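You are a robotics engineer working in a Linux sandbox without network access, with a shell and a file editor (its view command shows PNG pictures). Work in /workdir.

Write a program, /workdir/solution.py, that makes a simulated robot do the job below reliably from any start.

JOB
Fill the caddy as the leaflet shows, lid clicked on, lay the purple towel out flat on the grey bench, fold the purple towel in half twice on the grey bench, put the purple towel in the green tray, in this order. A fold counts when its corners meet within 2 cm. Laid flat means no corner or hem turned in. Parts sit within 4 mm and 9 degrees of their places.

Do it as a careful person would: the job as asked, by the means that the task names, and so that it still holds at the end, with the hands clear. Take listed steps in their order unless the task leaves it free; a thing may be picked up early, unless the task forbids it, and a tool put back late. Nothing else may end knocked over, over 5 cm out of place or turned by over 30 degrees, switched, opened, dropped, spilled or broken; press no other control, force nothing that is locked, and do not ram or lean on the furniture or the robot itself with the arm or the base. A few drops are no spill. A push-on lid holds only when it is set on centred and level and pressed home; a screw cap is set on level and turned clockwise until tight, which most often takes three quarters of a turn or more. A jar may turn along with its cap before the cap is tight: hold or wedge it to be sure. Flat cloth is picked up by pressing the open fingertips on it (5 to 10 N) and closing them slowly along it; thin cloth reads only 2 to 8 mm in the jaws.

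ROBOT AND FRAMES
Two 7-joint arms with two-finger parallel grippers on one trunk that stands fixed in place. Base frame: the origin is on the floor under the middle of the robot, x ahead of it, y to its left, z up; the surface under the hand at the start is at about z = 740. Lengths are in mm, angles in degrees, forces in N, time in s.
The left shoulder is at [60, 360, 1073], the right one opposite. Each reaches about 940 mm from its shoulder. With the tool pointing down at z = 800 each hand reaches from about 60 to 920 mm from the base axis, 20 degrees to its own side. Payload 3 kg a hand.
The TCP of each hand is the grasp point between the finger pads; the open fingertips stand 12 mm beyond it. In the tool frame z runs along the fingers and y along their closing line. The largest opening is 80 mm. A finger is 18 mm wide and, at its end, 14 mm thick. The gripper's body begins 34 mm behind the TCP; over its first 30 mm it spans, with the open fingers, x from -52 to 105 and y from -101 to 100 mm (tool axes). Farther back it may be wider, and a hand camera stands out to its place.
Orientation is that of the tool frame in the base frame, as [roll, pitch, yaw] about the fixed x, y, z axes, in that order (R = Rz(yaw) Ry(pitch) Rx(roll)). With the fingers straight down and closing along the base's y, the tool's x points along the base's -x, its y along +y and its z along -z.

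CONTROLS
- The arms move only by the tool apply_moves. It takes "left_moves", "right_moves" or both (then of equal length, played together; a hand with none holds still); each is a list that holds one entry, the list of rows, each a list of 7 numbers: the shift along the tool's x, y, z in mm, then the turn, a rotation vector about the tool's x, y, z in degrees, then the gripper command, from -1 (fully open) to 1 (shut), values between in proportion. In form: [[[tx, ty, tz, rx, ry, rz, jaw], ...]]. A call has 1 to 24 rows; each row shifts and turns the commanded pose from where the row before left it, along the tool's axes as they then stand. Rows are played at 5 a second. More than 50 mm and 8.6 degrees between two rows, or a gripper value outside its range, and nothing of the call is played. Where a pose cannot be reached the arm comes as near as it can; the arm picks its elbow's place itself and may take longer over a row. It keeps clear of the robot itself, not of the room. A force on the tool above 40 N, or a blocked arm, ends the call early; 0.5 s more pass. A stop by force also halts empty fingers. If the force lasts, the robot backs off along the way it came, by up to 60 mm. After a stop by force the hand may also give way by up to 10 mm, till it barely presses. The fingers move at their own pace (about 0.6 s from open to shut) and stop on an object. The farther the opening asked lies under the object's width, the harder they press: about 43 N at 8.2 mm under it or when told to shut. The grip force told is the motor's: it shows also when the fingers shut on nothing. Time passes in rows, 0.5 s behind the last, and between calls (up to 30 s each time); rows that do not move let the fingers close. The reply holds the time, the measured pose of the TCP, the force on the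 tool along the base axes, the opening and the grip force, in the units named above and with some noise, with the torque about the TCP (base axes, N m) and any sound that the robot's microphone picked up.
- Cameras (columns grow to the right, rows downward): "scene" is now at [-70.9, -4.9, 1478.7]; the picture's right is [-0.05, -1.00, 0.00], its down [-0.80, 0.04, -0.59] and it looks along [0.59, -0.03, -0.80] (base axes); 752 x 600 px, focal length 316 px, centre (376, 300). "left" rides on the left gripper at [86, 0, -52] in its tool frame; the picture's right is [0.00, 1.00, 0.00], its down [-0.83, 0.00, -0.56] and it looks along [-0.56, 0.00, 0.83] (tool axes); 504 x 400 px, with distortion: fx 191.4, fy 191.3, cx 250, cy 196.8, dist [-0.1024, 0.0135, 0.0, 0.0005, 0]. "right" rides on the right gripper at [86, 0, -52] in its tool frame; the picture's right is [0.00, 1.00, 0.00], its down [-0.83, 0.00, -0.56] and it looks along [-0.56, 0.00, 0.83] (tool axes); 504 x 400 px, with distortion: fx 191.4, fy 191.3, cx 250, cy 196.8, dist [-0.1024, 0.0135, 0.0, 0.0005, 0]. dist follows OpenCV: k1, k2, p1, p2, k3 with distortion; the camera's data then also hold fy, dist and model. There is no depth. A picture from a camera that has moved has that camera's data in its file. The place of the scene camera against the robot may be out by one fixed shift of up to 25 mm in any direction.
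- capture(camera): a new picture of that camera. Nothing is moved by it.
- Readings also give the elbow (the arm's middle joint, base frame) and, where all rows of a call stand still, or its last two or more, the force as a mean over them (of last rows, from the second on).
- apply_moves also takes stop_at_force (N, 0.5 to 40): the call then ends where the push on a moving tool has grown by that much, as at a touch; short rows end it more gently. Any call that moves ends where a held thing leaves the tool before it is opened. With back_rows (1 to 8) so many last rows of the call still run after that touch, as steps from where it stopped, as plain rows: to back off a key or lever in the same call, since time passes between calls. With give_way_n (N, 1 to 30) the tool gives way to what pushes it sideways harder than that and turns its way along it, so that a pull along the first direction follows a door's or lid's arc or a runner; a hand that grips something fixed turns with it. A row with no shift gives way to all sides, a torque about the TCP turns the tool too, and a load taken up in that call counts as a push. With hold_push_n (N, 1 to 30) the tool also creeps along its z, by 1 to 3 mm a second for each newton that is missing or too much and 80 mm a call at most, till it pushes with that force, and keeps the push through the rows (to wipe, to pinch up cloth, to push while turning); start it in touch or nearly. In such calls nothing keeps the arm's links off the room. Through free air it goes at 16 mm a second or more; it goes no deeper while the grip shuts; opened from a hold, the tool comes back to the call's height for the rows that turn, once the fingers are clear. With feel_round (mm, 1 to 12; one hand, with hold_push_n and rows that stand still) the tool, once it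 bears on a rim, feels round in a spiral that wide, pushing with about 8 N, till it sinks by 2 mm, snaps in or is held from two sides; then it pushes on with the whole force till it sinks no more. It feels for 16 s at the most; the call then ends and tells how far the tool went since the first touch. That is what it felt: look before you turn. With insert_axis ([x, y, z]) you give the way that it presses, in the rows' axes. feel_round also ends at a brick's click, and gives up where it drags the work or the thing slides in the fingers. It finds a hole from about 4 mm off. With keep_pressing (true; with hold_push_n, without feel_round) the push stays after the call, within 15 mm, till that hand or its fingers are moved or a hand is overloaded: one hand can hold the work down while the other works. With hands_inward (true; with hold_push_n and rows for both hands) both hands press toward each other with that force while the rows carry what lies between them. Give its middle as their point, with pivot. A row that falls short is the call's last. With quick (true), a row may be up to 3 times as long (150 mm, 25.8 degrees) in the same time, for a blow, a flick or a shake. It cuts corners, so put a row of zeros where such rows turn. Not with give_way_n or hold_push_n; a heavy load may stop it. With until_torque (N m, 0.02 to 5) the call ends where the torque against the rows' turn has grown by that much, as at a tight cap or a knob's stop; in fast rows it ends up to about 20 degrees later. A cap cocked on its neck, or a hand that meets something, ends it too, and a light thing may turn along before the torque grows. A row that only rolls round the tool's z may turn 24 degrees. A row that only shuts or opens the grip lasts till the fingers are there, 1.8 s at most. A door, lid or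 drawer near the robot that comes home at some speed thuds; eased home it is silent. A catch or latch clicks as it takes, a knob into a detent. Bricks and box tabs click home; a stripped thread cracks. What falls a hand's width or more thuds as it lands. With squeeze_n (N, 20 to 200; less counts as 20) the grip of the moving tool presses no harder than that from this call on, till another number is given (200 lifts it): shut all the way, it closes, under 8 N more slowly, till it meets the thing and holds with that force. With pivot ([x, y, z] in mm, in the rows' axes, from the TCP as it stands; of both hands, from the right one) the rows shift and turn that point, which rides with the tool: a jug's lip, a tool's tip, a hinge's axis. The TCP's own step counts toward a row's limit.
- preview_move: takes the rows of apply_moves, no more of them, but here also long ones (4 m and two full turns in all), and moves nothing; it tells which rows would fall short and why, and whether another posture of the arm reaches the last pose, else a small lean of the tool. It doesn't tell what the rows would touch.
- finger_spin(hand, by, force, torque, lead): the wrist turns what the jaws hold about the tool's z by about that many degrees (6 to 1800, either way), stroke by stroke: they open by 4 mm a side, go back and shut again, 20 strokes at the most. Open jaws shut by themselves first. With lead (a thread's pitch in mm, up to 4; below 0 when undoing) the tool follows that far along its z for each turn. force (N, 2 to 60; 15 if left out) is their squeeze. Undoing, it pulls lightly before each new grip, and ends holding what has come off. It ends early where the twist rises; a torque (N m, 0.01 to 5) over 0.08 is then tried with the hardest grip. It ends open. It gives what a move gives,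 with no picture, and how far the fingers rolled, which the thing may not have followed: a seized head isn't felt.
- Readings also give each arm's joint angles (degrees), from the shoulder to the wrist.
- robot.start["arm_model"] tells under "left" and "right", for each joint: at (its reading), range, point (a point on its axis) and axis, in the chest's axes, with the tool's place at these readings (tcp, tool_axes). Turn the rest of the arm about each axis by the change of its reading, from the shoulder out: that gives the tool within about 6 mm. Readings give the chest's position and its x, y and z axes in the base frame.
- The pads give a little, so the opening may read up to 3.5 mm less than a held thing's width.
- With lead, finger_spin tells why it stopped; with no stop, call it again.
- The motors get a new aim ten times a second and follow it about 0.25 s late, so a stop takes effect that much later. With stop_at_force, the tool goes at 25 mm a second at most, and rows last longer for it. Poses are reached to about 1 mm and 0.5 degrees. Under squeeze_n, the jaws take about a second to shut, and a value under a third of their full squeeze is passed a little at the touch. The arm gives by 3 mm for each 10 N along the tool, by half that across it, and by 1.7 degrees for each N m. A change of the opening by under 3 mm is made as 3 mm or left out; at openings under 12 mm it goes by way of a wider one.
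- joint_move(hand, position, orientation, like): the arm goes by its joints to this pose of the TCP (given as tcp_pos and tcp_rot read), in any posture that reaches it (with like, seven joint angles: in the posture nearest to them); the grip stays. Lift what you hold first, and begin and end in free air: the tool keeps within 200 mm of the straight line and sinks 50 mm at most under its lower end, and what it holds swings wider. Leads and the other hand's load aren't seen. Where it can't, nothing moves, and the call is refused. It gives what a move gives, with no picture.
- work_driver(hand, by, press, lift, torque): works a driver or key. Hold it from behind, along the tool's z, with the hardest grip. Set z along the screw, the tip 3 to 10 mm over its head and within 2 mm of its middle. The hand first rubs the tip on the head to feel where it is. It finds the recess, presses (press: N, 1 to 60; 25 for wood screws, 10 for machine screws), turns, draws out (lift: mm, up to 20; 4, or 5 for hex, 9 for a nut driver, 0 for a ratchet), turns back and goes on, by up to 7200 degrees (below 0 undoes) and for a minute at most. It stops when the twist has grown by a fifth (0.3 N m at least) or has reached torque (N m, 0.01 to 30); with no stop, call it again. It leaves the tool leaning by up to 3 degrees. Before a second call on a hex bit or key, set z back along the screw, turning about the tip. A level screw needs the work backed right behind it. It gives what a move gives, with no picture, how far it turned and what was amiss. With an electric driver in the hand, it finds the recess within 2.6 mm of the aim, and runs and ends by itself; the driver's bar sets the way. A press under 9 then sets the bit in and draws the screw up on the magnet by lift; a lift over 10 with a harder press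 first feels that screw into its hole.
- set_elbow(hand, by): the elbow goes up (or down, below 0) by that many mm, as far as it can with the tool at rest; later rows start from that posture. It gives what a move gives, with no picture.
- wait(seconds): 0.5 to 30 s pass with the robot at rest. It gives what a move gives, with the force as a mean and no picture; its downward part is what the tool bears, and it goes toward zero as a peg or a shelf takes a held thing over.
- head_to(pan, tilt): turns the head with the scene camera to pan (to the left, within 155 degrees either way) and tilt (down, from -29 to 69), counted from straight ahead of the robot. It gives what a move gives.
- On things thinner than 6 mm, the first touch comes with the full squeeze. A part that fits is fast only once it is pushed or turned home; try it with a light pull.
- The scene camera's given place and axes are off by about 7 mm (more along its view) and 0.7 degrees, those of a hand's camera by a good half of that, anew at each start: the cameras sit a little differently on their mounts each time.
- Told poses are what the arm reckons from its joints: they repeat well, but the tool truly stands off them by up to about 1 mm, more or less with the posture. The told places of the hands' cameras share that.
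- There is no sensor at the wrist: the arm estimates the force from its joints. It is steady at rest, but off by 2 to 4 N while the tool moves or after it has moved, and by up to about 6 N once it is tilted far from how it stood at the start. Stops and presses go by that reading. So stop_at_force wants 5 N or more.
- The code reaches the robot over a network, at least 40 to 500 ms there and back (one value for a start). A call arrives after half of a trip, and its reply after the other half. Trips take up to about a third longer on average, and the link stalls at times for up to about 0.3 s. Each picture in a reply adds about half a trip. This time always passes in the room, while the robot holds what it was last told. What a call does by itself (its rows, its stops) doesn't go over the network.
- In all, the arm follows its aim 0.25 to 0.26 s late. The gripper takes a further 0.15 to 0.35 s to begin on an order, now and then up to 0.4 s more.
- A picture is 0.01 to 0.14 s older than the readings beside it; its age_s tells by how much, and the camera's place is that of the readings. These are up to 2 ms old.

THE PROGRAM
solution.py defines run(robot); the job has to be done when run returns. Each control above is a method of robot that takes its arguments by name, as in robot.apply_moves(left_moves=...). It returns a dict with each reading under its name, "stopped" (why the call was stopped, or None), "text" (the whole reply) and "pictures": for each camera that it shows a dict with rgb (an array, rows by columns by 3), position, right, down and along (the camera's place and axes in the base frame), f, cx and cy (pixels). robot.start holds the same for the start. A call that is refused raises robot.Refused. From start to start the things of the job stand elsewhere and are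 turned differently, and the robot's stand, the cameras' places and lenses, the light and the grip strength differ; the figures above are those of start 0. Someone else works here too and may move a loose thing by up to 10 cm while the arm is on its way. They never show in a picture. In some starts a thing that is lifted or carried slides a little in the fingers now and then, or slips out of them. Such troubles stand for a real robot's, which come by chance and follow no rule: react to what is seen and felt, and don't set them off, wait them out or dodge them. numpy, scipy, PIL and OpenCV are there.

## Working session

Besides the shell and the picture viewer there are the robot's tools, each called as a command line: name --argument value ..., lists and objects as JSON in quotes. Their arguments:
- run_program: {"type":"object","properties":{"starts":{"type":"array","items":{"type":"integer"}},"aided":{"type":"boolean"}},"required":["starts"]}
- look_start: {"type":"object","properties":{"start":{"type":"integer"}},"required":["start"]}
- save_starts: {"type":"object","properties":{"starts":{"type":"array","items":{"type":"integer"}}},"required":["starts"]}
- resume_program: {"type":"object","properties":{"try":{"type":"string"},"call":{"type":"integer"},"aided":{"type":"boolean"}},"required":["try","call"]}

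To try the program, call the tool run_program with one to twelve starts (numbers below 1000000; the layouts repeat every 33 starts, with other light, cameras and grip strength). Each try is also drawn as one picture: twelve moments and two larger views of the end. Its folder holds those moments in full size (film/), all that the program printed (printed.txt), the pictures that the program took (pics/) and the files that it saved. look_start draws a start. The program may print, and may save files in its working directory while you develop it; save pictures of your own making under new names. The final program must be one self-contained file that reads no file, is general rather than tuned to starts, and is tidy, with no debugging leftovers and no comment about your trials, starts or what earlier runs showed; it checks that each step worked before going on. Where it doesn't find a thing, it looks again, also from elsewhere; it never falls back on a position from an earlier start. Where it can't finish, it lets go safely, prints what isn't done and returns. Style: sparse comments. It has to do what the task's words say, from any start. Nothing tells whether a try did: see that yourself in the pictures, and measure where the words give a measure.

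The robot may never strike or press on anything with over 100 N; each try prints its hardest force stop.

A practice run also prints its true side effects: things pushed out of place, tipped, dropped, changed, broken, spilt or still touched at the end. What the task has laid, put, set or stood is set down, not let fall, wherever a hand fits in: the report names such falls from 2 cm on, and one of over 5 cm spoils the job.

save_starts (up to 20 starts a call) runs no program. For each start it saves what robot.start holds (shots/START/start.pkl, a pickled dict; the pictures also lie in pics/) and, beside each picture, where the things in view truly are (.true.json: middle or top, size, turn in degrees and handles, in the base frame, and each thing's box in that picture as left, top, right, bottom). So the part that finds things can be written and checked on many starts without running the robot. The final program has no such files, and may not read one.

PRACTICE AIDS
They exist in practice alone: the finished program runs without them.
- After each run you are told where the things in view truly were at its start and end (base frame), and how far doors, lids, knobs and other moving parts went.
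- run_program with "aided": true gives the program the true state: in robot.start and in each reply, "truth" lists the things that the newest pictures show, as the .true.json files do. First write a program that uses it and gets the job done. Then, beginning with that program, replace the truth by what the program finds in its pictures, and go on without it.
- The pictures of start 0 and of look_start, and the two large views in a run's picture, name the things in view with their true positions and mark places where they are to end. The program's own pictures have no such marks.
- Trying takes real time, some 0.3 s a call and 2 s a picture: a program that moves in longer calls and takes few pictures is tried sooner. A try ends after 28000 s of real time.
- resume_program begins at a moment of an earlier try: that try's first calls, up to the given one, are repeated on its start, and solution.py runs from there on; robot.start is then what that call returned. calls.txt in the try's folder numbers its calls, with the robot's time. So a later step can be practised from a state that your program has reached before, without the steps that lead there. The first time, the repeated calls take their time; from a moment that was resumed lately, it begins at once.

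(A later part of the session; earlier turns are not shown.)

run_program --starts '[0,4,12,29]' --aided true

```text
start 0: the program ran to its end; ended at 210 s after 199 calls; force stops 0; side effects: none; picture: runs/017_start0/film.png
truly, at the start (base frame, mm): hand cream jar middle [453.0, -273.0, 765.0], turned -90.0 degrees; nail oil bottle middle [478.0, -388.0, 781.0], turned 14.0 degrees; sanding block middle [317.0, -133.0, 752.0], turned -132.0 degrees; nail file middle [316.0, -375.0, 805.0], turned -90.0 degrees; cuticle stick middle [316.0, -412.0, 805.0], turned -90.0 degrees; dotting pen middle [318.0, -452.0, 806.0], turned -90.0 degrees; dusting brush middle [450.0, -451.0, 787.0], turned -55.0 degrees; cream jar lid middle [395.0, -294.0, 754.0], turned -84.0 degrees; purple towel middle [444.0, -51.0, 754.0], its own corners [[460.0, -40.0, 743.0], [557.0, -128.0, 746.0], [391.0, -208.0, 750.0], [326.0, 45.0, 743.0]], 46% lying open; grey bench top [648.0, -48.0, 740.0], turned -90.0 degrees; green tray top [496.0, 298.0, 744.0], turned -81.0 degrees; caddy leaflet middle [783.0, -66.0, 873.0], turned -87.0 degrees; wooden caddy middle [558.0, -353.0, 762.0], turned -90.0 degrees; caddy work board middle [453.0, -353.0, 755.0], turned -90.0 degrees; green tray middle [496.0, 298.0, 749.0], turned -81.0 degrees; pink t-shirt middle [762.0, 385.0, 775.0], its own corners (two of the hem, then the upper outer ends) [[786.0, 325.0, 741.0], [739.0, 376.0, 741.0], [772.0, 493.0, 741.0], [801.0, 410.0, 741.0]], the middle of its top edge [784.0, 401.0, 817.0], 17% lying open
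truly, at the end (base frame, mm): hand cream jar middle [539.0, -281.0, 781.0], turned -75.0 degrees; nail oil bottle middle [538.0, -340.0, 797.0], turned -90.0 degrees; sanding block middle [538.0, -414.0, 776.0], turned -90.0 degrees; nail file middle [316.0, -375.0, 805.0], turned -90.0 degrees; cuticle stick middle [582.0, -323.0, 807.0], turned -45.0 degrees; dotting pen middle [586.0, -370.0, 808.0], turned -105.0 degrees; dusting brush middle [586.0, -426.0, 803.0], turned -29.0 degrees; cream jar lid middle [539.0, -281.0, 799.0], turned -90.0 degrees; purple towel middle [443.0, -51.0, 754.0], its own corners [[460.0, -40.0, 743.0], [557.0, -128.0, 746.0], [383.0, -205.0, 743.0], [327.0, 50.0, 743.0]], 49% lying open; grey bench top [648.0, -48.0, 740.0], turned -90.0 degrees; green tray top [496.0, 298.0, 744.0], turned -81.0 degrees; wooden caddy middle [558.0, -353.0, 762.0], turned -90.0 degrees; caddy work board middle [453.0, -353.0, 755.0], turned -90.0 degrees; green tray middle [496.0, 298.0, 749.0], turned -81.0 degrees; laundry bin middle [797.0, -461.0, 770.0], turned -75.0 degrees; caddy leaflet middle [783.0, -66.0, 873.0], turned -87.0 degrees

start 4: the program ran to its end; ended at 220 s after 208 calls; force stops 0; side effects: none; picture: runs/017_start4/film.png
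truly, at the start (base frame, mm): hand cream jar middle [453.0, -173.0, 765.0], turned -90.0 degrees; nail oil bottle middle [444.0, -232.0, 781.0], turned -46.0 degrees; sanding block middle [313.0, -140.0, 760.0], turned -54.0 degrees; nail file middle [316.0, -275.0, 805.0], turned -90.0 degrees; cuticle stick middle [317.0, -312.0, 805.0], turned -90.0 degrees; dotting pen middle [318.0, -352.0, 806.0], turned -90.0 degrees; dusting brush middle [460.0, -331.0, 787.0], turned 59.0 degrees; cream jar lid middle [388.0, -213.0, 754.0], turned -90.0 degrees; purple towel middle [444.0, 48.0, 754.0], its own corners [[460.0, 60.0, 743.0], [557.0, -28.0, 746.0], [390.0, -109.0, 743.0], [325.0, 146.0, 743.0]], 48% lying open; grey bench top [648.0, 52.0, 740.0], turned -90.0 degrees; green tray top [474.0, 350.0, 744.0], turned -80.0 degrees; caddy work board middle [453.0, -253.0, 755.0], turned -90.0 degrees; wooden caddy middle [558.0, -253.0, 762.0], turned -90.0 degrees; green tray middle [474.0, 350.0, 749.0], turned -80.0 degrees; caddy leaflet middle [802.0, -56.0, 873.0], turned -94.0 degrees
truly, at the end (base frame, mm): hand cream jar middle [539.0, -180.0, 781.0], turned -105.0 degrees; nail oil bottle middle [538.0, -241.0, 797.0], turned -90.0 degrees; sanding block middle [538.0, -314.0, 776.0], turned -90.0 degrees; nail file middle [316.0, -275.0, 805.0], turned -90.0 degrees; cuticle stick middle [582.0, -222.0, 807.0], turned -45.0 degrees; dotting pen middle [586.0, -268.0, 808.0], turned -105.0 degrees; dusting brush middle [587.0, -324.0, 803.0], turned 60.0 degrees; cream jar lid middle [539.0, -180.0, 799.0], turned -91.0 degrees; purple towel middle [444.0, 48.0, 754.0], its own corners [[460.0, 60.0, 743.0], [557.0, -28.0, 746.0], [390.0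, -109.0, 743.0], [325.0, 146.0, 743.0]], 48% lying open; grey bench top [648.0, 52.0, 740.0], turned -90.0 degrees; green tray top [474.0, 350.0, 744.0], turned -80.0 degrees; wooden caddy middle [558.0, -253.0, 762.0], turned -90.0 degrees; caddy work board middle [453.0, -253.0, 755.0], turned -90.0 degrees; green tray middle [474.0, 350.0, 749.0], turned -80.0 degrees; caddy leaflet middle [802.0, -56.0, 873.0], turned -94.0 degrees; laundry bin middle [792.0, -419.0, 770.0], turned -88.0 degrees

start 12: the program ran to its end; ended at 234 s after 198 calls; force stops 0; side effects: none; picture: runs/017_start12/film.png
truly, at the start (base frame, mm): hand cream jar middle [470.0, -162.0, 765.0], turned -5.0 degrees; nail oil bottle middle [476.0, -228.0, 781.0], turned -25.0 degrees; sanding block middle [317.0, -71.0, 752.0], turned -92.0 degrees; nail file middle [316.0, -275.0, 805.0], turned -90.0 degrees; cuticle stick middle [317.0, -312.0, 805.0], turned -90.0 degrees; dotting pen middle [318.0, -352.0, 806.0], turned -90.0 degrees; dusting brush middle [476.0, -309.0, 787.0], turned 9.0 degrees; cream jar lid middle [398.0, -178.0, 754.0], turned -32.0 degrees; purple towel middle [444.0, 48.0, 754.0], its own corners [[460.0, 60.0, 743.0], [557.0, -28.0, 746.0], [390.0, -109.0, 743.0], [325.0, 146.0, 743.0]], 48% lying open; grey bench top [648.0, 52.0, 740.0], turned -90.0 degrees; green tray top [477.0, 391.0, 744.0], turned -110.0 degrees; wooden caddy middle [558.0, -253.0, 762.0], turned -90.0 degrees; caddy leaflet middle [809.0, -23.0, 873.0], turned -74.0 degrees; caddy work board middle [453.0, -253.0, 755.0], turned -90.0 degrees; laundry bin middle [803.0, -383.0, 770.0], turned -87.0 degrees; green tray middle [477.0, 391.0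, 749.0], turned -110.0 degrees
truly, at the end (base frame, mm): hand cream jar middle [539.0, -181.0, 781.0], turned 30.0 degrees; nail oil bottle middle [475.0, -283.0, 760.0], turned 39.0 degrees; sanding block middle [537.0, -312.0, 776.0], turned -90.0 degrees; nail file middle [316.0, -274.0, 805.0], turned -90.0 degrees; cuticle stick middle [586.0, -219.0, 807.0], turned -45.0 degrees; dotting pen middle [586.0, -269.0, 808.0], turned -105.0 degrees; dusting brush middle [585.0, -325.0, 803.0], turned -16.0 degrees; cream jar lid middle [539.0, -181.0, 799.0], turned -30.0 degrees; purple towel middle [444.0, 48.0, 754.0], its own corners [[460.0, 60.0, 743.0], [557.0, -28.0, 746.0], [390.0, -109.0, 743.0], [325.0, 146.0, 743.0]], 48% lying open; grey bench top [648.0, 52.0, 740.0], turned -90.0 degrees; green tray top [477.0, 391.0, 744.0], turned -110.0 degrees; wooden caddy middle [557.0, -253.0, 762.0], turned -91.0 degrees; caddy work board middle [453.0, -252.0, 755.0], turned -90.0 degrees; green tray middle [477.0, 391.0, 749.0], turned -110.0 degrees; laundry bin middle [803.0, -383.0, 770.0], turned -87.0 degrees; caddy leaflet middle [809.0, -23.0, 873.0], turned -74.0 degrees

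start 29: the program ran to its end; ended at 232 s after 203 calls; force stops 0; side effects: none; picture: runs/017_start29/film.png
truly, at the start (base frame, mm): hand cream jar middle [467.0, -212.0, 765.0], turned 164.0 degrees; nail oil bottle middle [478.0, -355.0, 781.0], turned 103.0 degrees; sanding block middle [299.0, -250.0, 760.0], turned -40.0 degrees; nail file middle [316.0, -325.0, 805.0], turned -90.0 degrees; cuticle stick middle [317.0, -362.0, 805.0], turned -90.0 degrees; dotting pen middle [318.0, -402.0, 806.0], turned -90.0 degrees; dusting brush middle [420.0, -347.0, 787.0], turned 30.0 degrees; cream jar lid middle [388.0, -263.0, 754.0], turned -90.0 degrees; purple towel middle [444.0, -2.0, 754.0], its own corners [[460.0, 10.0, 743.0], [557.0, -78.0, 746.0], [390.0, -159.0, 743.0], [326.0, 96.0, 743.0]], 48% lying open; grey bench top [648.0, 2.0, 740.0], turned -90.0 degrees; green tray top [525.0, 277.0, 744.0], turned -92.0 degrees; wooden caddy middle [558.0, -303.0, 762.0], turned -90.0 degrees; caddy work board middle [453.0, -303.0, 755.0], turned -90.0 degrees; laundry bin middle [773.0, -434.0, 770.0], turned -88.0 degrees; green tray middle [525.0, 277.0, 749.0], turned -92.0 degrees
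truly, at the end (base frame, mm): hand cream jar middle [537.0, -232.0, 781.0], turned 163.0 degrees; nail oil bottle middle [537.0, -290.0, 797.0], turned -90.0 degrees; sanding block middle [540.0, -363.0, 780.0], turned -90.0 degrees; nail file middle [316.0, -325.0, 805.0], turned -90.0 degrees; cuticle stick middle [586.0, -269.0, 807.0], turned -46.0 degrees; dotting pen middle [586.0, -319.0, 808.0], turned -105.0 degrees; dusting brush middle [585.0, -375.0, 803.0], turned 30.0 degrees; cream jar lid middle [537.0, -232.0, 799.0], turned -105.0 degrees; purple towel middle [444.0, -2.0, 754.0], its own corners [[460.0, 10.0, 743.0], [557.0, -78.0, 746.0], [390.0, -159.0, 743.0], [326.0, 96.0, 743.0]], 48% lying open; grey bench top [648.0, 2.0, 740.0], turned -90.0 degrees; green tray top [525.0, 277.0, 744.0], turned -92.0 degrees; wooden caddy middle [558.0, -303.0, 762.0], turned -90.0 degrees; caddy work board middle [453.0, -303.0, 755.0], turned -90.0 degrees; green tray middle [525.0, 277.0, 749.0], turned -92.0 degrees; laundry bin middle [773.0, -434.0, 770.0], turned -88.0 degrees; caddy leaflet middle [820.0, -77.0, 873.0], turned -76.0 degrees
```

```bash
cd /workdir && cut -c1-210 runs/017_start12/out.txt | head -190
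```

```text
#1  apply  t=2.1  | l p[450.3, 299.4, 1000.0] f[0.3, 2.0, 1.3] gap 80.2 gf 0 real 3
#2  apply  t=4.0  | r p[439.5, -320.2, 999.7] f[-0.1, -0.4, 0.2] gap 80.2 gf 0 real 5
#4 survey apply  t=5.9  | r p[387.5, -252.9, 960.2] f[-0.3, -1.4, 0.0] gap 80.2 gf 0 real 9
#6 survey2 apply  t=8.5  | r p[589.7, -253.1, 890.0] f[0.7, 0.8, 1.0] gap 80.2 gf 0 real 13
#8 cal apply  t=12.2  | r p[557.4, -233.5, 890.6] f[-0.2, -0.4, 1.0] gap 80.2 gf 0 real 19
#10 cal apply  t=17.4  | r p[557.4, -273.5, 890.4] f[0.1, 0.2, 0.4] gap 80.2 gf 0 real 26
#12 cal apply  t=20.9  | r p[557.5, -253.5, 890.5] f[-1.1, 0.2, -0.5] gap 80.2 gf 0 real 32
PLAN jar 3.7 pick [ -5. -15. -35.] put [ -0. -15.  -0.] took 0.6
#14 jar apply  t=24.2  | r p[548.4, -217.9, 854.8] f[0.6, 0.9, 0.1] gap 80.2 gf 0 real 38
  TRUE jar above [470.0, -162.0, 765.0] yaw -5.0 tilt 0 [748.0, 783.0]
#16 jar above apply  t=25.7  | r p[548.5, -217.9, 854.8] f[0.8, 0.5, 0.2] gap 52.8 gf 0 real 42
#17 jar above apply  t=27.4  | r p[469.5, -162.0, 812.5] f[0.9, 0.0, 1.1] gap 52.8 gf 0 real 44
#18 jar above apply  t=28.4  | r p[470.4, -162.5, 811.3] f[1.1, -0.1, 1.1] gap 52.8 gf 0 real 45
#19 jar above apply  t=29.3  | r p[469.9, -162.1, 812.2] f[1.2, 0.1, 1.3] gap 52.8 gf 0 real 46
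  TRUE jar hover [470.0, -162.0, 765.0] yaw -5.0 tilt 0 [748.0, 783.0]
#21 jar hover apply {'stop_at_force': 8} t=31.5  | r p[469.7, -162.3, 778.3] f[1.1, 1.1, 1.0] gap 52.8 gf 0 real 50
#22 jar hover apply  t=32.4  | r p[469.6, -162.2, 778.4] f[1.2, 1.1, 1.1] gap 52.8 gf 0 real 51
#23 jar hover apply  t=33.2  | r p[470.6, -161.9, 777.2] f[1.2, 1.3, 0.5] gap 52.8 gf 0 real 52
#24 jar hover apply  t=34.1  | r p[469.6, -162.3, 778.4] f[1.4, 0.9, 0.3] gap 52.8 gf 0 real 53
#25 jar hover apply  t=36.1  | r p[469.5, -162.4, 778.2] f[1.4, 0.9, 0.3] gap 38.8 gf 37 real 56
  TRUE jar gripped [470.0, -162.0, 766.0] yaw -5.0 tilt 0 [748.0, 783.0]
#27 jar gripped apply  t=37.5  | r p[469.1, -162.3, 810.2] f[0.2, -0.5, -0.8] gap 38.8 gf 36 real 61
  TRUE jar lifted [470.0, -162.0, 798.0] yaw -5.0 tilt 0 [780.0, 815.0]
#29 jar lifted apply  t=39.9  | r p[537.6, -181.6, 812.3] f[-0.9, 0.2, 0.0] gap 38.8 gf 36 real 65
#30 jar lifted apply  t=40.8  | r p[537.6, -180.9, 811.8] f[-0.6, 0.5, -0.4] gap 38.8 gf 37 real 67
#31 jar lifted apply  t=41.6  | r p[539.0, -181.2, 811.3] f[0.1, 0.7, -0.3] gap 38.8 gf 38 real 68
#32 jar lifted apply  t=42.5  | r p[537.5, -180.4, 812.3] f[0.0, -0.3, -0.6] gap 38.8 gf 37 real 70
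  TRUE jar over [538.0, -180.0, 799.0] yaw 29.0 tilt 0 [782.0, 817.0]
  joints [ 16.2  21.3  -0.6 140.  -42.4   5.8  57.4] elbow [ 244.1 -307.  1336.9]
#34 jar over apply {'stop_at_force': 7} t=45.3 STOP stopped in row 10 (right hand): the force on the tool changed by as much as was asked; the commanded pose now lies on the row's line, as far along as the tool
   ! stopped in row 10 (right hand): the force on the tool changed by as much as was asked; the commanded pose now lies on the row's line, as far along as the tool got
  TRUE jar down [538.0, -180.0, 782.0] yaw 29.0 tilt 0 [764.0, 799.0]
  SUNK jar [-0.7  0.   1.6]
#36 jar down apply  t=46.4  | r p[537.3, -181.0, 794.4] f[-0.1, 1.2, 0.9] gap 38.8 gf 37 real 79
#37 jar down apply  t=47.7  | r p[537.4, -181.0, 794.5] f[-0.3, 1.6, 1.0] gap 52.8 gf 0 real 82
#38 jar down apply  t=48.8  | r p[537.3, -181.5, 838.5] f[-0.1, -0.8, -1.7] gap 52.8 gf 0 real 84
  TRUE jar left [538.0, -180.0, 781.0] yaw 29.0 tilt 0 [764.0, 799.0]
PLAN lid 0.1 pick [ 0.  0. -2.] put [0. 0. 0.] took 0.4
#40 lid apply  t=50.9  | r p[483.4, -180.7, 840.5] f[-0.6, 0.2, 0.4] gap 52.8 gf 0 real 88
  TRUE lid above [398.0, -178.0, 754.0] yaw -32.0 tilt 0 [748.0, 760.0]
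#42 lid above apply  t=52.5  | r p[483.7, -180.9, 840.5] f[-0.3, -0.2, 0.3] gap 55.9 gf 0 real 91
#43 lid above apply  t=54.2  | r p[397.8, -178.0, 786.4] f[-0.5, -0.9, 0.8] gap 55.9 gf 0 real 94
#44 lid above apply  t=55.0  | r p[398.1, -178.2, 786.8] f[-0.1, -1.0, 0.6] gap 55.9 gf 0 real 95
  TRUE lid hover [398.0, -178.0, 754.0] yaw -32.0 tilt 0 [748.0, 760.0]
#46 lid hover apply {'stop_at_force': 8} t=57.0  | r p[398.0, -178.2, 761.6] f[-0.4, 0.2, 1.2] gap 55.9 gf 0 real 100
#47 lid hover apply  t=57.8  | r p[398.0, -178.3, 761.6] f[-0.3, 0.3, 1.3] gap 55.9 gf 0 real 101
#48 lid hover apply  t=58.7  | r p[398.0, -178.2, 762.5] f[-0.5, 0.1, 0.7] gap 55.9 gf 0 real 102
#49 lid hover apply  t=59.6  | r p[397.9, -178.0, 762.2] f[0.1, 0.0, 1.1] gap 55.9 gf 0 real 103
#50 lid hover apply  t=61.2  | r p[397.8, -177.2, 761.8] f[-0.5, 0.2, 0.8] gap 40.7 gf 37 real 106
  TRUE lid gripped [398.0, -177.0, 754.0] yaw -31.0 tilt 0 [748.0, 760.0]
#52 lid gripped apply  t=62.5  | r p[398.4, -178.8, 792.7] f[0.3, 1.0, 0.0] gap 40.7 gf 37 real 109
  TRUE lid lifted [398.0, -178.0, 786.0] yaw -31.0 tilt 0 [780.0, 792.0]
#54 lid lifted apply  t=65.1  | r p[538.1, -181.6, 816.2] f[0.9, 0.3, 0.1] gap 40.7 gf 37 real 115
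#55 lid lifted apply  t=65.9  | r p[537.9, -180.2, 817.8] f[0.4, 0.2, -0.3] gap 40.7 gf 37 real 118
#56 lid lifted apply  t=66.8  | r p[538.3, -181.4, 816.7] f[0.6, 0.1, 0.3] gap 40.7 gf 38 real 119
#57 lid lifted apply  t=67.7  | r p[538.2, -181.4, 816.6] f[0.9, -0.3, 0.4] gap 40.7 gf 37 real 121
  TRUE lid over [538.0, -180.0, 809.0] yaw -30.0 tilt 0 [803.0, 815.0]
  joints [ -0.7  22.1  19.2 134.4 -16.7  25.5  32.7] elbow [ 252.1 -335.  1336. ]
#59 lid over apply {'stop_at_force': 7} t=69.7 STOP stopped in row 6 (right hand): the force on the tool changed by as much as was asked; the commanded pose now lies on the row's line, as far along as the tool 
   ! stopped in row 6 (right hand): the force on the tool changed by as much as was asked; the commanded pose now lies on the row's line, as far along as the tool got
  TRUE lid down [538.0, -179.0, 800.0] yaw -30.0 tilt 0 [794.0, 807.0]
  SUNK lid [0.4 0.6 5.2]
#61 lid down apply {'hold_push_n': 28} t=73.0  | r p[539.0, -180.9, 806.3] f[-7.5, -3.1, 28.6] gap 40.7 gf 37 real 136
   ! heard: snap
  TRUE lid pressed [539.0, -180.0, 799.0] yaw -30.0 tilt 0 [793.0, 805.0]
  SUNK lid [1.  0.1 3.3]
#63 lid pressed apply  t=74.1  | r p[539.2, -181.1, 806.4] f[-3.6, -2.0, 27.0] gap 40.7 gf 37 real 141
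#64 lid pressed apply  t=76.7  | r p[539.0, -181.0, 806.6] f[0.1, 0.4, 1.4] gap 54.7 gf 0 real 147
#65 lid pressed apply  t=77.7  | r p[537.8, -181.3, 830.1] f[0.3, -0.3, -0.4] gap 54.7 gf 0 real 148
  TRUE lid left [539.0, -181.0, 799.0] yaw -29.0 tilt 0 [793.0, 805.0]
PLAN block 5.9 pick [ 0. 12. -2.] put [ 0. 12.  0.] took 0.6
#67 block apply  t=80.9  | r p[387.7, -73.7, 792.5] f[-0.5, 0.3, 1.1] gap 54.7 gf 0 real 153
  TRUE block above [317.0, -71.0, 752.0] yaw -92.0 tilt 0 [740.0, 764.0]
#69 block above apply  t=82.6  | r p[388.1, -74.2, 792.4] f[-0.3, 0.2, 0.5] gap 79.4 gf 0 real 156
#70 block above apply  t=84.2  | r p[315.0, -72.0, 789.4] f[-0.8, 0.3, 0.0] gap 79.4 gf 0 real 158
#71 block above apply  t=85.0  | r p[317.4, -70.7, 792.6] f[-1.0, 0.3, 0.4] gap 79.4 gf 0 real 159
#72 block above apply  t=85.9  | r p[317.6, -70.9, 792.7] f[-0.8, 0.0, 0.1] gap 79.4 gf 0 real 160
#73 block above apply  t=86.7  | r p[316.3, -71.1, 792.5] f[-0.9, 0.0, 0.3] gap 79.4 gf 0 real 161
  TRUE block hover [317.0, -71.0, 752.0] yaw -92.0 tilt 0 [740.0, 764.0]
#75 block hover apply {'stop_at_force': 8} t=88.7  | r p[315.3, -71.6, 765.4] f[0.1, 0.0, 0.8] gap 79.4 gf 0 real 164
#76 block hover apply  t=89.5  | r p[317.2, -71.3, 768.7] f[0.1, -0.2, 1.0] gap 79.4 gf 0 real 165
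#77 block hover apply  t=90.4  | r p[316.8, -70.4, 768.6] f[0.1, -0.1, 0.7] gap 79.4 gf 0 real 166
#78 block hover apply  t=91.2  | r p[317.1, -71.2, 768.6] f[-0.2, 0.4, 0.8] gap 79.4 gf 0 real 167
#79 block hover apply  t=93.4  | r p[317.3, -70.8, 769.5] f[-0.8, 0.3, 4.9] gap 46.4 gf 35 real 171
  TRUE block gripped [315.0, -70.0, 752.0] yaw -92.0 tilt 2 [740.0, 765.0]
#81 block gripped apply  t=94.7  | r p[315.0, -71.8, 797.1] f[0.6, -0.1, -0.2] gap 46.4 gf 35 real 174
  TRUE block lifted [312.0, -71.0, 780.0] yaw -92.0 tilt 2 [767.0, 793.0]
#83 block lifted apply  t=99.0  | r p[538.0, -313.5, 808.4] f[2.1, -0.1, 3.3] gap 46.4 gf 35 real 182
#84 block lifted apply  t=99.9  | r p[537.0, -312.2, 809.3] f[0.6, 0.5, -0.3] gap 46.4 gf 35 real 185
#85 block lifted apply  t=100.8  | r p[538.5, -313.3, 811.1] f[0.3, 0.5, -1.2] gap 46.4 gf 35 real 186
#86 block lifted apply  t=101.6  | r p[537.7, -312.9, 810.7] f[-0.7, 0.7, -0.2] gap 46.4 gf 35 real 187
  TRUE block over [536.0, -312.0, 790.0] yaw -90.0 tilt 3 [777.0, 803.0]
  joints [-15.6  22.7  19.9 131.8 -10.5  39.5  12.5] elbow [ 254.  -384.9 1335. ]
#88 block over apply {'stop_at_force': 7} t=104.2 STOP stopped in row 8 (right hand): the force on the tool changed by as much as was asked; the commanded pose now lies on the row's line, as far along as the to
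   ! stopped in row 8 (right hand): the force on the tool changed by as much as was asked; the commanded pose now lies on the row's line, as far along as the tool got
  TRUE block down [537.0, -312.0, 777.0] yaw -90.0 tilt 4 [764.0, 790.0]
  SUNK block [ 0.8 -0.4  5.7]
#90 block down apply  t=105.3  | r p[538.1, -312.8, 797.6] f[1.5, 0.7, 0.5] gap 46.4 gf 35 real 196
#91 block down apply  t=106.7  | r p[538.1, -312.7, 797.6] f[-0.5, 1.1, 0.3] gap 80.2 gf 0 real 199
#92 block down apply  t=107.8  | r p[537.7, -312.7, 831.1] f[-0.5, 0.4, -0.1] gap 80.2 gf 0 real 201
  TRUE block left [537.0, -312.0, 776.0] yaw -90.0 tilt 0 [764.0, 788.0]
PLAN bottle 2.6 pick [ 0.  0. 20.] put [  0.   0. -45.] took 0.7
#94 bottle apply  t=110.4  | r p[555.0, -197.8, 861.3] f[1.0, 0.0, 1.0] gap 80.2 gf 0 real 205
  TRUE bottle above [476.0, -228.0, 781.0] yaw -25.0 tilt 0 [748.0, 814.0]
#96 bottle above apply  t=112.1  | r p[555.1, -197.4, 861.9] f[0.4, 0.0, 1.2] gap 28.5 gf 0 real 208
#97 bottle above apply  t=113.6  | r p[474.8, -228.2, 840.4] f[-0.1, -0.3, 1.1] gap 28.5 gf 0 real 210
#98 bottle above apply  t=114.5  | r p[475.6, -228.0, 841.5] f[0.3, -0.8, 1.2] gap 28.5 gf 0 real 211
#99 bottle above apply  t=115.3  | r p[476.3, -227.7, 841.1] f[-0.3, -1.1, 1.6] gap 28.5 gf 0 real 212
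#100 bottle above apply  t=116.2  | r p[476.3, -227.7, 840.7] f[-0.7, -0.7, 1.4] gap 28.5 gf 0 real 213
  TRUE bottle hover [476.0, -228.0, 781.0] yaw -25.0 tilt 0 [748.0, 814.0]
#102 bottle hover apply {'stop_at_force': 8} t=118.5  | r p[473.4, -227.8, 805.9] f[-0.3, 1.0, 1.4] gap 28.5 gf 0 real 216
#103 bottle hover apply  t=119.3  | r p[477.7, -228.7, 806.1] f[-0.4, 0.5, 0.9] gap 28.5 gf 0 real 217
#104 bottle hover apply  t=120.2  | r p[475.4, -227.8, 805.8] f[0.1, 0.0, -0.4] gap 28.5 gf 0 real 218
#105 bottle hover apply  t=121.1  | r p[475.7, -227.7, 805.9] f[-0.1, -0.1, 0.0] gap 28.5 gf 0 real 219
#106 bottle hover apply  t=122.9  | r p[475.6, -227.6, 805.9] f[0.0, -0.2, 0.0] gap 14.4 gf 38 real 222
  TRUE bottle gripped [476.0, -227.0, 781.0] yaw -25.0 tilt 0 [748.0, 814.0]
#108 bottle gripped apply  t=124.2  | r p[474.5, -228.3, 837.8] f[-0.1, -0.1, -0.9] gap 14.4 gf 37 real 227
  TRUE bottle lifted [474.0, -227.0, 813.0] yaw -25.0 tilt 0 [780.0, 846.0]
#110 bottle lifted apply  t=126.0 STOP stopped in row 5 (right hand): the held thing left the tool; the commanded pose is now the measured one | r p[497.9, -232.8, 845.4] f[-2.1, -0.4, 1.4] gap 0.0 gf 25 real 2
   ! stopped in row 5 (right hand): the held thing left the tool; the commanded pose is now the measured one
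#111 bottle lifted apply  t=127.9  | r p[538.4, -241.1, 839.6] f[-1.0, -1.0, 0.3] gap 0.0 gf 26 real 234
#112 bottle lifted apply  t=128.8  | r p[537.0, -240.3, 840.5] f[-1.2, -0.1, -0.7] gap 0.0 gf 25 real 235
#113 bottle lifted apply  t=129.7  | r p[538.3, -241.0, 839.5] f[-1.1, 0.1, 0.2] gap 0.0 gf 25 real 236
  TRUE bottle over [474.0, -283.0, 760.0] yaw 39.0 tilt 90 [748.0, 773.0]
  joints [ -0.7  15.8  13.6 138.6  -8.2  26.4  65. ] elbow [ 224.1 -343.  1355. ]
#115 bottle over apply {'stop_at_force': 7} t=132.5  | r p[538.1, -240.8, 814.7] f[-1.2, 0.5, 0.3] gap 0.0 gf 25 real 241
  TRUE bottle down [474.0, -283.0, 760.0] yaw 39.0 tilt 90 [748.0, 773.0]
  SUNK bottle [ 0.1  0.2 -6.3]
#117 bottle down apply  t=133.7  | r p[537.8, -240.8, 815.7] f[-1.0, 0.0, 0.3] gap 0.0 gf 26 real 244
#118 bottle down apply  t=135.1  | r p[537.8, -240.8, 815.7] f[-0.8, -0.2, 0.4] gap 28.1 gf 0 real 245
#119 bottle down apply  t=136.2  | r p[537.5, -240.5, 860.3] f[0.4, -0.5, 0.4] gap 28.1 gf 0 real 247
  TRUE bottle left [474.0, -283.0, 760.0] yaw 39.0 tilt 90 [748.0, 773.0]
NO PLAN file
PLAN stick 13.7 pick [  5.  11. -45.] put [ 0. 12. -0.] took 1.4
#121 stick apply  t=140.2  | r p[368.0, -363.2, 890.7] f[-0.5, 0.3, -1.2] gap 28.1 gf 0 real 254
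  TRUE stick above [317.0, -312.0, 805.0] yaw -90.0 tilt 3 [750.0, 860.0]
#123 stick above apply  t=141.7  | r p[368.1, -363.2, 890.7] f[-0.4, 0.1, -1.3] gap 17.9 gf 0 real 258
#124 stick above apply  t=142.8  | r p[367.7, -363.5, 938.7] f[0.0, -0.9, -0.6] gap 17.9 gf 0 real 259
#125 stick above joint  t=144.9  | r p[317.0, -312.0, 939.0] f[-0.4, -1.4, 1.1] gap 17.9 gf 0 real 262
#126 stick above apply  t=145.9  | r p[316.6, -311.9, 889.0] f[-0.9, -0.6, 0.5] gap 17.9 gf 0 real 263
#127 stick above apply  t=146.8  | r p[316.9, -312.0, 888.0] f[-0.6, 0.0, -0.3] gap 17.9 gf 0 real 264
#128 stick above apply  t=147.7  | r p[317.8, -312.0, 889.0] f[-0.8, 0.0, -0.5] gap 17.9 gf 0 real 266
#129 stick above apply  t=148.5  | r p[316.7, -312.0, 888.0] f[-0.4, 0.4, 0.1] gap 17.9 gf 0 real 267
  TRUE stick hover [317.0, -312.0, 805.0] yaw -90.0 tilt 3 [750.0, 860.0]
#131 stick hover apply {'stop_at_force': 8} t=151.4  | r p[316.6, -311.9, 837.5] f[-0.9, -0.9, -0.5] gap 17.9 gf 0 real 272
#132 stick hover apply  t=152.3  | r p[317.0, -311.9, 837.8] f[-0.9, -1.0, -1.0] gap 17.9 gf 0 real 273
#133 stick hover apply  t=153.2  | r p[317.0, -312.1, 837.8] f[-1.3, -1.5, -1.1] gap 17.9 gf 0 real 274
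#134 stick hover apply  t=154.6  | r p[317.0, -312.2, 838.0] f[-0.9, -1.8, -0.3] gap 4.6 gf 37 real 277
  TRUE stick gripped [317.0, -312.0, 805.0] yaw -90.0 tilt 3 [750.0, 860.0]
#136 stick gripped apply  t=156.1  | r p[316.8, -312.1, 869.2] f[-1.0, -0.4, -0.2] gap 4.6 gf 37 real 282
  TRUE stick lifted [317.0, -311.0, 837.0] yaw -90.0 tilt 3 [781.0, 892.0]
#138 stick lifted apply  t=159.6  | r p[586.0, -223.5, 869.1] f[0.6, 0.5, 1.4] gap 4.6 gf 37 real 292
#139 stick lifted apply  t=160.4  | r p[585.7, -222.1, 869.3] f[-0.1, 0.6, 1.1] gap 4.6 gf 37 real 294
#140 stick lifted apply  t=161.3  | r p[585.9, -223.8, 869.9] f[0.2, 0.6, 0.4] gap 4.6 gf 37 real 296
#141 stick lifted apply  t=162.2  | r p[586.1, -223.6, 869.9] f[0.2, 0.8, 0.6] gap 4.6 gf 37 real 298
  TRUE stick over [586.0, -222.0, 837.0] yaw -45.0 tilt 3 [782.0, 892.0]
  joints [-113.5  -36.9  123.9  117.    38.4   60.4  -11.8] elbow [ 213. -180. 1298.]
#143 stick over apply {'stop_at_force': 7} t=164.2 STOP stopped in row 6 (right hand): the force on the tool changed by as much as was asked; the commanded pose now lies on the row's line, as far along as the t
   ! stopped in row 6 (right hand): the force on the tool changed by as much as was asked; the commanded pose now lies on the row's line, as far along as the tool got
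  TRUE stick down [586.0, -222.0, 830.0] yaw -45.0 tilt 3 [775.0, 885.0]
  SUNK stick [-0.1 -0.5 21.2]
#145 stick down apply  t=165.3  | r p[585.9, -223.4, 862.8] f[-1.0, 0.4, 0.4] gap 4.6 gf 38 real 307
#146 stick down apply  t=166.5  | r p[585.7, -222.4, 862.5] f[-0.6, 0.3, -0.1] gap 17.5 gf 0 real 310
#147 stick down apply  t=167.8  | r p[585.4, -223.2, 923.7] f[-0.4, 0.7, -0.3] gap 17.5 gf 0 real 311
  TRUE stick left [586.0, -219.0, 807.0] yaw -45.0 tilt 5 [752.0, 862.0]
PLAN brush 2.8 pick [ 0.  0. 69.] put [ 0.  0. 45.] took 1.1
#149 brush apply  t=172.1  | r p[501.7, -230.5, 872.1] f[-1.0, 0.2, -0.4] gap 17.5 gf 0 real 319
  TRUE brush above [471.0, -311.0, 787.0] yaw 9.0 tilt 0 [748.0, 826.0]
#151 brush above apply  t=173.6  | r p[501.8, -230.0, 872.0] f[-0.6, 0.1, -0.8] gap 46.4 gf 0 real 322
#152 brush above apply  t=175.1  | r p[470.8, -311.1, 850.8] f[-0.1, -1.2, 0.3] gap 46.4 gf 0 real 324
  TRUE brush hover [471.0, -311.0, 787.0] yaw 9.0 tilt 0 [748.0, 826.0]
#154 brush hover apply {'stop_at_force': 8} t=177.5  | r p[471.4, -310.9, 813.6] f[0.3, -0.1, 0.2] gap 46.4 gf 0 real 328
#155 brush hover apply  t=178.3  | r p[471.2, -311.1, 813.9] f[0.3, 0.1, 0.1] gap 46.4 gf 0 real 330
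#156 brush hover apply  t=180.7  | r p[471.2, -311.1, 813.9] f[0.3, 0.1, 0.3] gap 31.9 gf 37 real 334
  TRUE brush gripped [471.0, -311.0, 787.0] yaw 9.0 tilt 0 [748.0, 826.0]
#158 brush gripped apply  t=182.0  | r p[471.3, -310.7, 845.9] f[-0.2, 0.1, -0.8] gap 31.9 gf 37 real 338
  TRUE brush lifted [471.0, -312.0, 819.0] yaw 9.0 tilt 0 [780.0, 858.0]
#160 brush lifted apply  t=184.6 STOP stopped in row 4 (right hand): the arm was blocked (forearm on something outside); the commanded pose is now the measured one | r p[470.6, -310.3, 905.9] f[-0.4, -0.1, 1.3]
   ! the right forearm leant on something, up to 84 N
   ! stopped in row 4 (right hand): the arm was blocked (forearm on something outside); the commanded pose is now the measured one
#161 brush lifted joint  t=188.7  | r p[585.7, -325.1, 942.4] f[0.7, -0.4, 0.4] gap 31.9 gf 36 real 356
#162 brush lifted apply  t=190.2  | r p[586.0, -325.1, 848.4] f[-0.2, -1.2, 0.2] gap 31.9 gf 37 real 360
#163 brush lifted apply  t=191.1  | r p[586.1, -325.1, 847.9] f[-0.9, -0.8, -0.4] gap 31.9 gf 37 real 361
  TRUE brush over [585.0, -325.0, 820.0] yaw -16.0 tilt 0 [781.0, 859.0]
  joints [  2.2  18.2   1.5 132.2  -0.4  29.6 -40.8] elbow [ 236.9 -351.  1348.2]
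#165 brush over apply {'stop_at_force': 7} t=193.8 STOP stopped in row 9 (right hand): the force on the tool changed by as much as was asked; the commanded pose now lies on the row's line, as far along as the t
   ! stopped in row 9 (right hand): the force on the tool changed by as much as was asked; the commanded pose now lies on the row's line, as far along as the tool got
  TRUE brush down [585.0, -325.0, 803.0] yaw -16.0 tilt 0 [764.0, 842.0]
  SUNK brush [0.4 0.1 1.7]
#167 brush down apply  t=194.9  | r p[586.4, -324.9, 830.7] f[0.4, 1.0, 1.0] gap 31.9 gf 37 real 372
```

```bash
cd /workdir && for s in 0 4 29; do echo == $s; grep -E "PLAN|SUNK|MOVED|!|TRUE.*(left|pressed|lifted|over)" runs/017_start$s/out.txt | cut -c1-150; done
```

```text
== 0
PLAN jar 0.6 pick [  0.   0. -15.] put [0. 0. 0.] took 0.6
  TRUE jar hover [453.0, -273.0, 765.0] yaw -90.0 tilt 0 [748.0, 783.0]
  TRUE jar lifted [453.0, -274.0, 798.0] yaw -90.0 tilt 0 [781.0, 816.0]
  TRUE jar over [538.0, -281.0, 800.0] yaw -75.0 tilt 0 [783.0, 818.0]
   ! stopped in row 10 (right hand): the force on the tool changed by as much as was asked; the commanded pose now lies on the row's line, as far alon
  SUNK jar [-0.2 -0.1  0.4]
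  TRUE jar left [538.0, -281.0, 781.0] yaw -75.0 tilt 0 [764.0, 799.0]
PLAN lid 0.2 pick [0. 0. 6.] put [0. 0. 0.] took 0.7
  TRUE lid hover [395.0, -294.0, 754.0] yaw -84.0 tilt 0 [748.0, 760.0]
  TRUE lid lifted [394.0, -294.0, 785.0] yaw -84.0 tilt 0 [779.0, 791.0]
  TRUE lid over [538.0, -281.0, 808.0] yaw -90.0 tilt 0 [802.0, 814.0]
   ! stopped in row 6 (right hand): the force on the tool changed by as much as was asked; the commanded pose now lies on the row's line, as far along
  SUNK lid [0.2 0.2 5.4]
   ! heard: snap
  TRUE lid pressed [539.0, -281.0, 799.0] yaw -90.0 tilt 0 [793.0, 805.0]
  SUNK lid [ 1.7 -0.1  4. ]
  TRUE lid left [539.0, -281.0, 799.0] yaw -90.0 tilt 0 [793.0, 805.0]
PLAN block 12.3 pick [ 0.  0. 48.] put [ 0.  0. 90.] took 0.4
  TRUE block hover [317.0, -133.0, 752.0] yaw -132.0 tilt 0 [740.0, 764.0]
  TRUE block lifted [314.0, -135.0, 781.0] yaw -131.0 tilt 1 [768.0, 794.0]
  TRUE block over [539.0, -414.0, 794.0] yaw -90.0 tilt 1 [781.0, 807.0]
   ! stopped in row 10 (right hand): the force on the tool changed by as much as was asked; the commanded pose now lies on the row's line, as far alon
  SUNK block [-0.7 -0.1  1.9]
  TRUE block left [538.0, -414.0, 776.0] yaw -90.0 tilt 0 [764.0, 788.0]
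PLAN bottle 4.2 pick [ 0.  0. 29.] put [  0.   0. -75.] took 0.5
  TRUE bottle hover [478.0, -388.0, 781.0] yaw 14.0 tilt 0 [748.0, 814.0]
  TRUE bottle lifted [478.0, -388.0, 814.0] yaw 14.0 tilt 0 [780.0, 847.0]
  TRUE bottle over [539.0, -341.0, 816.0] yaw -90.0 tilt 0 [783.0, 849.0]
   ! stopped in row 10 (right hand): the force on the tool changed by as much as was asked; the commanded pose now lies on the row's line, as far alon
  SUNK bottle [0.  0.1 0.2]
  TRUE bottle left [538.0, -341.0, 797.0] yaw -90.0 tilt 0 [764.0, 830.0]
NO PLAN file
PLAN stick 13.7 pick [  5.  11. -45.] put [ 0. 12. -0.] took 1.1
  TRUE stick hover [317.0, -412.0, 805.0] yaw -90.0 tilt 3 [750.0, 860.0]
  TRUE stick lifted [317.0, -412.0, 836.0] yaw -90.0 tilt 3 [781.0, 891.0]
  TRUE stick over [586.0, -322.0, 837.0] yaw -45.0 tilt 3 [782.0, 892.0]
   ! stopped in row 15 (right hand): the force on the tool changed by as much as was asked; the commanded pose now lies on the row's line, as far alon
  SUNK stick [-0.1 -0.3 -1.9]
  TRUE stick left [582.0, -323.0, 807.0] yaw -45.0 tilt 6 [752.0, 862.0]
PLAN brush 1.2 pick [0. 0. 4.] put [ 0.  0. 30.] took 1.0
  TRUE brush hover [450.0, -451.0, 787.0] yaw -56.0 tilt 0 [748.0, 826.0]
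  TRUE brush lifted [450.0, -452.0, 819.0] yaw -56.0 tilt 1 [779.0, 858.0]
  TRUE brush over [586.0, -425.0, 821.0] yaw -30.0 tilt 1 [782.0, 860.0]
   ! stopped in row 10 (right hand): the force on the tool changed by as much as was asked; the commanded pose now lies on the row's line, as far alon
  SUNK brush [ 0.3 -0.2  1.4]
  TRUE brush left [586.0, -426.0, 803.0] yaw -29.0 tilt 0 [764.0, 842.0]
PLAN pen 4.2 pick [  5.  11. -45.] put [  6.  11. -60.] took 1.0
  TRUE pen hover [318.0, -452.0, 806.0] yaw -90.0 tilt 0 [750.0, 861.0]
  TRUE pen lifted [317.0, -452.0, 837.0] yaw -90.0 tilt 1 [781.0, 892.0]
  TRUE pen over [586.0, -369.0, 838.0] yaw -105.0 tilt 1 [782.0, 894.0]
   ! stopped in row 14 (right hand): the force on the tool changed by as much as was asked; the commanded pose now lies on the row's line, as far alon
  SUNK pen [ 1.1 -0.7 -2.1]
  TRUE pen left [586.0, -370.0, 808.0] yaw -105.0 tilt 0 [752.0, 863.0]
== 4
PLAN jar 1.8 pick [ 0.  0. 45.] put [ 0.  0. 30.] took 0.4
  TRUE jar hover [453.0, -173.0, 765.0] yaw -90.0 tilt 0 [748.0, 783.0]
  TRUE jar lifted [453.0, -174.0, 797.0] yaw -90.0 tilt 0 [779.0, 815.0]
  TRUE jar over [538.0, -181.0, 799.0] yaw -105.0 tilt 0 [782.0, 817.0]
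   ! stopped in row 10 (right hand): the force on the tool changed by as much as was asked; the commanded pose now lies on the row's line, as far alon
  SUNK jar [0.7 0.1 0.9]
  TRUE jar left [539.0, -182.0, 781.0] yaw -105.0 tilt 0 [764.0, 799.0]
PLAN lid 9.5 pick [  0. -15.   0.] put [  0. -15.   0.] took 1.0
  TRUE lid hover [388.0, -213.0, 754.0] yaw -90.0 tilt 0 [748.0, 760.0]
  TRUE lid lifted [388.0, -214.0, 787.0] yaw -90.0 tilt 0 [781.0, 793.0]
  TRUE lid over [537.0, -182.0, 810.0] yaw -90.0 tilt 1 [804.0, 817.0]
   ! stopped in row 7 (right hand): the force on the tool changed by as much as was asked; the commanded pose now lies on the row's line, as far along
  SUNK lid [-0.1 -0.2  4.6]
   ! heard: snap
  TRUE lid pressed [540.0, -180.0, 799.0] yaw -90.0 tilt 0 [793.0, 805.0]
  SUNK lid [2.2 1.  3.1]
  TRUE lid left [539.0, -180.0, 799.0] yaw -91.0 tilt 0 [793.0, 805.0]
PLAN block 11.4 pick [ 0.  0. 36.] put [0. 0. 0.] took 0.7
  TRUE block hover [313.0, -140.0, 760.0] yaw -54.0 tilt 0 [748.0, 772.0]
  TRUE block lifted [312.0, -141.0, 789.0] yaw -54.0 tilt 0 [776.0, 801.0]
  TRUE block over [539.0, -313.0, 792.0] yaw -90.0 tilt 0 [780.0, 804.0]
   ! stopped in row 9 (right hand): the force on the tool changed by as much as was asked; the commanded pose now lies on the row's line, as far along
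  SUNK block [-1.  -0.2  2.3]
  TRUE block left [538.0, -313.0, 776.0] yaw -90.0 tilt 0 [764.0, 788.0]
PLAN bottle 1.8 pick [ 0.  0. -1.] put [  0.   0. -45.] took 0.6
  TRUE bottle hover [444.0, -232.0, 781.0] yaw -46.0 tilt 0 [748.0, 814.0]
  TRUE bottle lifted [444.0, -233.0, 812.0] yaw -47.0 tilt 0 [779.0, 845.0]
  TRUE bottle over [538.0, -241.0, 814.0] yaw -90.0 tilt 0 [781.0, 847.0]
   ! stopped in row 10 (right hand): the force on the tool changed by as much as was asked; the commanded pose now lies on the row's line, as far alon
  SUNK bottle [ 0.6 -0.1  1.3]
  TRUE bottle left [538.0, -241.0, 797.0] yaw -90.0 tilt 0 [764.0, 830.0]
NO PLAN file
PLAN stick 13.7 pick [  5.  11. -45.] put [ 0. 12. -0.] took 1.3
  TRUE stick hover [317.0, -312.0, 805.0] yaw -90.0 tilt 3 [750.0, 860.0]
  TRUE stick lifted [316.0, -312.0, 837.0] yaw -90.0 tilt 3 [782.0, 892.0]
  TRUE stick over [585.0, -224.0, 837.0] yaw -45.0 tilt 4 [781.0, 892.0]
   ! stopped in row 14 (right hand): the force on the tool changed by as much as was asked; the commanded pose now lies on the row's line, as far alon
  SUNK stick [-0.2 -0.1 -1.8]
  TRUE stick left [582.0, -222.0, 807.0] yaw -45.0 tilt 6 [752.0, 862.0]
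PLAN brush 1.2 pick [ 0.  0. 29.] put [ 0.  0. 30.] took 1.2
  TRUE brush hover [460.0, -331.0, 787.0] yaw 59.0 tilt 0 [748.0, 826.0]
  TRUE brush lifted [461.0, -331.0, 818.0] yaw 59.0 tilt 1 [779.0, 858.0]
  TRUE brush over [587.0, -325.0, 821.0] yaw 60.0 tilt 1 [782.0, 861.0]
   ! stopped in row 10 (right hand): the force on the tool changed by as much as was asked; the commanded pose now lies on the row's line, as far alon
  SUNK brush [0.  0.1 1.5]
  TRUE brush left [587.0, -324.0, 803.0] yaw 60.0 tilt 0 [764.0, 842.0]
PLAN pen 4.2 pick [  5.  11. -45.] put [  6.  11. -60.] took 1.3
  TRUE pen hover [318.0, -352.0, 806.0] yaw -90.0 tilt 0 [750.0, 861.0]
  TRUE pen lifted [318.0, -352.0, 838.0] yaw -90.0 tilt 1 [782.0, 894.0]
  TRUE pen over [585.0, -269.0, 837.0] yaw -105.0 tilt 0 [781.0, 893.0]
   ! stopped in row 14 (right hand): the force on the tool changed by as much as was asked; the commanded pose now lies on the row's line, as far alon
  SUNK pen [ 0.5  1.  -2. ]
  TRUE pen left [586.0, -268.0, 808.0] yaw -105.0 tilt 0 [752.0, 863.0]
== 29
PLAN jar 0.0 pick [ 0.  0. -1.] put [0. 0. 0.] took 0.4
  TRUE jar hover [467.0, -212.0, 765.0] yaw 164.0 tilt 0 [748.0, 783.0]
  TRUE jar lifted [466.0, -213.0, 797.0] yaw 164.0 tilt 0 [780.0, 815.0]
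  TRUE jar over [538.0, -232.0, 799.0] yaw 165.0 tilt 0 [782.0, 817.0]
   ! stopped in row 9 (right hand): the force on the tool changed by as much as was asked; the commanded pose now lies on the row's line, as far along
  SUNK jar [-0.6  0.   1.2]
  TRUE jar left [539.0, -232.0, 781.0] yaw 163.0 tilt 0 [764.0, 799.0]
PLAN lid 6.6 pick [-13.  30.  44.] put [-8. 31. 29.] took 0.7
  TRUE lid hover [388.0, -263.0, 754.0] yaw -90.0 tilt 0 [748.0, 760.0]
  TRUE lid lifted [387.0, -262.0, 785.0] yaw -90.0 tilt 0 [779.0, 792.0]
  TRUE lid over [537.0, -231.0, 809.0] yaw -105.0 tilt 0 [803.0, 815.0]
   ! stopped in row 6 (right hand): the force on the tool changed by as much as was asked; the commanded pose now lies on the row's line, as far along
  SUNK lid [-0.6 -0.2  5.5]
   ! heard: snap
  TRUE lid pressed [537.0, -232.0, 799.0] yaw -105.0 tilt 1 [793.0, 805.0]
  SUNK lid [-1.4 -1.1  3.9]
  TRUE lid left [537.0, -232.0, 799.0] yaw -105.0 tilt 0 [793.0, 805.0]
PLAN block 7.8 pick [-5. 11. 50.] put [ 0. 12.  0.] took 0.4
  TRUE block hover [299.0, -250.0, 760.0] yaw -40.0 tilt 0 [748.0, 772.0]
  TRUE block lifted [295.0, -252.0, 787.0] yaw -40.0 tilt 0 [774.0, 799.0]
  TRUE block over [536.0, -363.0, 793.0] yaw -89.0 tilt 0 [781.0, 805.0]
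   ! stopped in row 4 (right hand): the force on the tool changed by as much as was asked; the commanded pose now lies on the row's line, as far along
  SUNK block [-0.1  0.2 13.7]
  TRUE block left [540.0, -363.0, 780.0] yaw -90.0 tilt 29 [764.0, 797.0]
PLAN bottle 6.7 pick [  0.   0. -47.] put [  0.   0. 120.] took 0.6
  TRUE bottle hover [478.0, -355.0, 781.0] yaw 103.0 tilt 0 [748.0, 814.0]
  TRUE bottle lifted [478.0, -355.0, 812.0] yaw 103.0 tilt 0 [779.0, 845.0]
  TRUE bottle over [538.0, -291.0, 814.0] yaw -90.0 tilt 0 [781.0, 847.0]
   ! stopped in row 9 (right hand): the force on the tool changed by as much as was asked; the commanded pose now lies on the row's line, as far along
  SUNK bottle [0.4 0.4 1.9]
  TRUE bottle left [537.0, -290.0, 797.0] yaw -90.0 tilt 0 [764.0, 830.0]
NO PLAN file
PLAN stick 13.7 pick [  5.  11. -45.] put [ 0. 12. -0.] took 1.0
  TRUE stick hover [316.0, -362.0, 805.0] yaw -90.0 tilt 3 [750.0, 860.0]
  TRUE stick lifted [317.0, -362.0, 837.0] yaw -90.0 tilt 3 [781.0, 892.0]
  TRUE stick over [587.0, -273.0, 837.0] yaw -45.0 tilt 3 [782.0, 892.0]
   ! stopped in row 5 (right hand): the force on the tool changed by as much as was asked; the commanded pose now lies on the row's line, as far along
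  SUNK stick [-0.1  0.3 21.5]
  TRUE stick left [586.0, -269.0, 807.0] yaw -46.0 tilt 5 [752.0, 862.0]
PLAN brush 3.0 pick [-3. 12. 30.] put [-3. 12. 30.] took 1.1
  TRUE brush hover [420.0, -347.0, 787.0] yaw 30.0 tilt 0 [748.0, 826.0]
  TRUE brush lifted [419.0, -347.0, 818.0] yaw 30.0 tilt 0 [779.0, 857.0]
  TRUE brush over [585.0, -375.0, 820.0] yaw 30.0 tilt 0 [781.0, 859.0]
   ! stopped in row 11 (right hand): the force on the tool changed by as much as was asked; the commanded pose now lies on the row's line, as far alon
  SUNK brush [ 0.4 -0.2  1.8]
  TRUE brush left [585.0, -375.0, 803.0] yaw 30.0 tilt 0 [764.0, 842.0]
PLAN pen 4.2 pick [  5.  11. -45.] put [  6.  11. -60.] took 1.3
  TRUE pen hover [318.0, -402.0, 806.0] yaw -90.0 tilt 0 [750.0, 861.0]
  TRUE pen lifted [318.0, -402.0, 838.0] yaw -90.0 tilt 1 [782.0, 893.0]
  TRUE pen over [586.0, -320.0, 837.0] yaw -105.0 tilt 1 [781.0, 893.0]
   ! stopped in row 14 (right hand): the force on the tool changed by as much as was asked; the commanded pose now lies on the row's line, as far alon
  SUNK pen [-0.2  0.3 -1.5]
  TRUE pen left [586.0, -319.0, 808.0] yaw -105.0 tilt 0 [752.0, 863.0]
```

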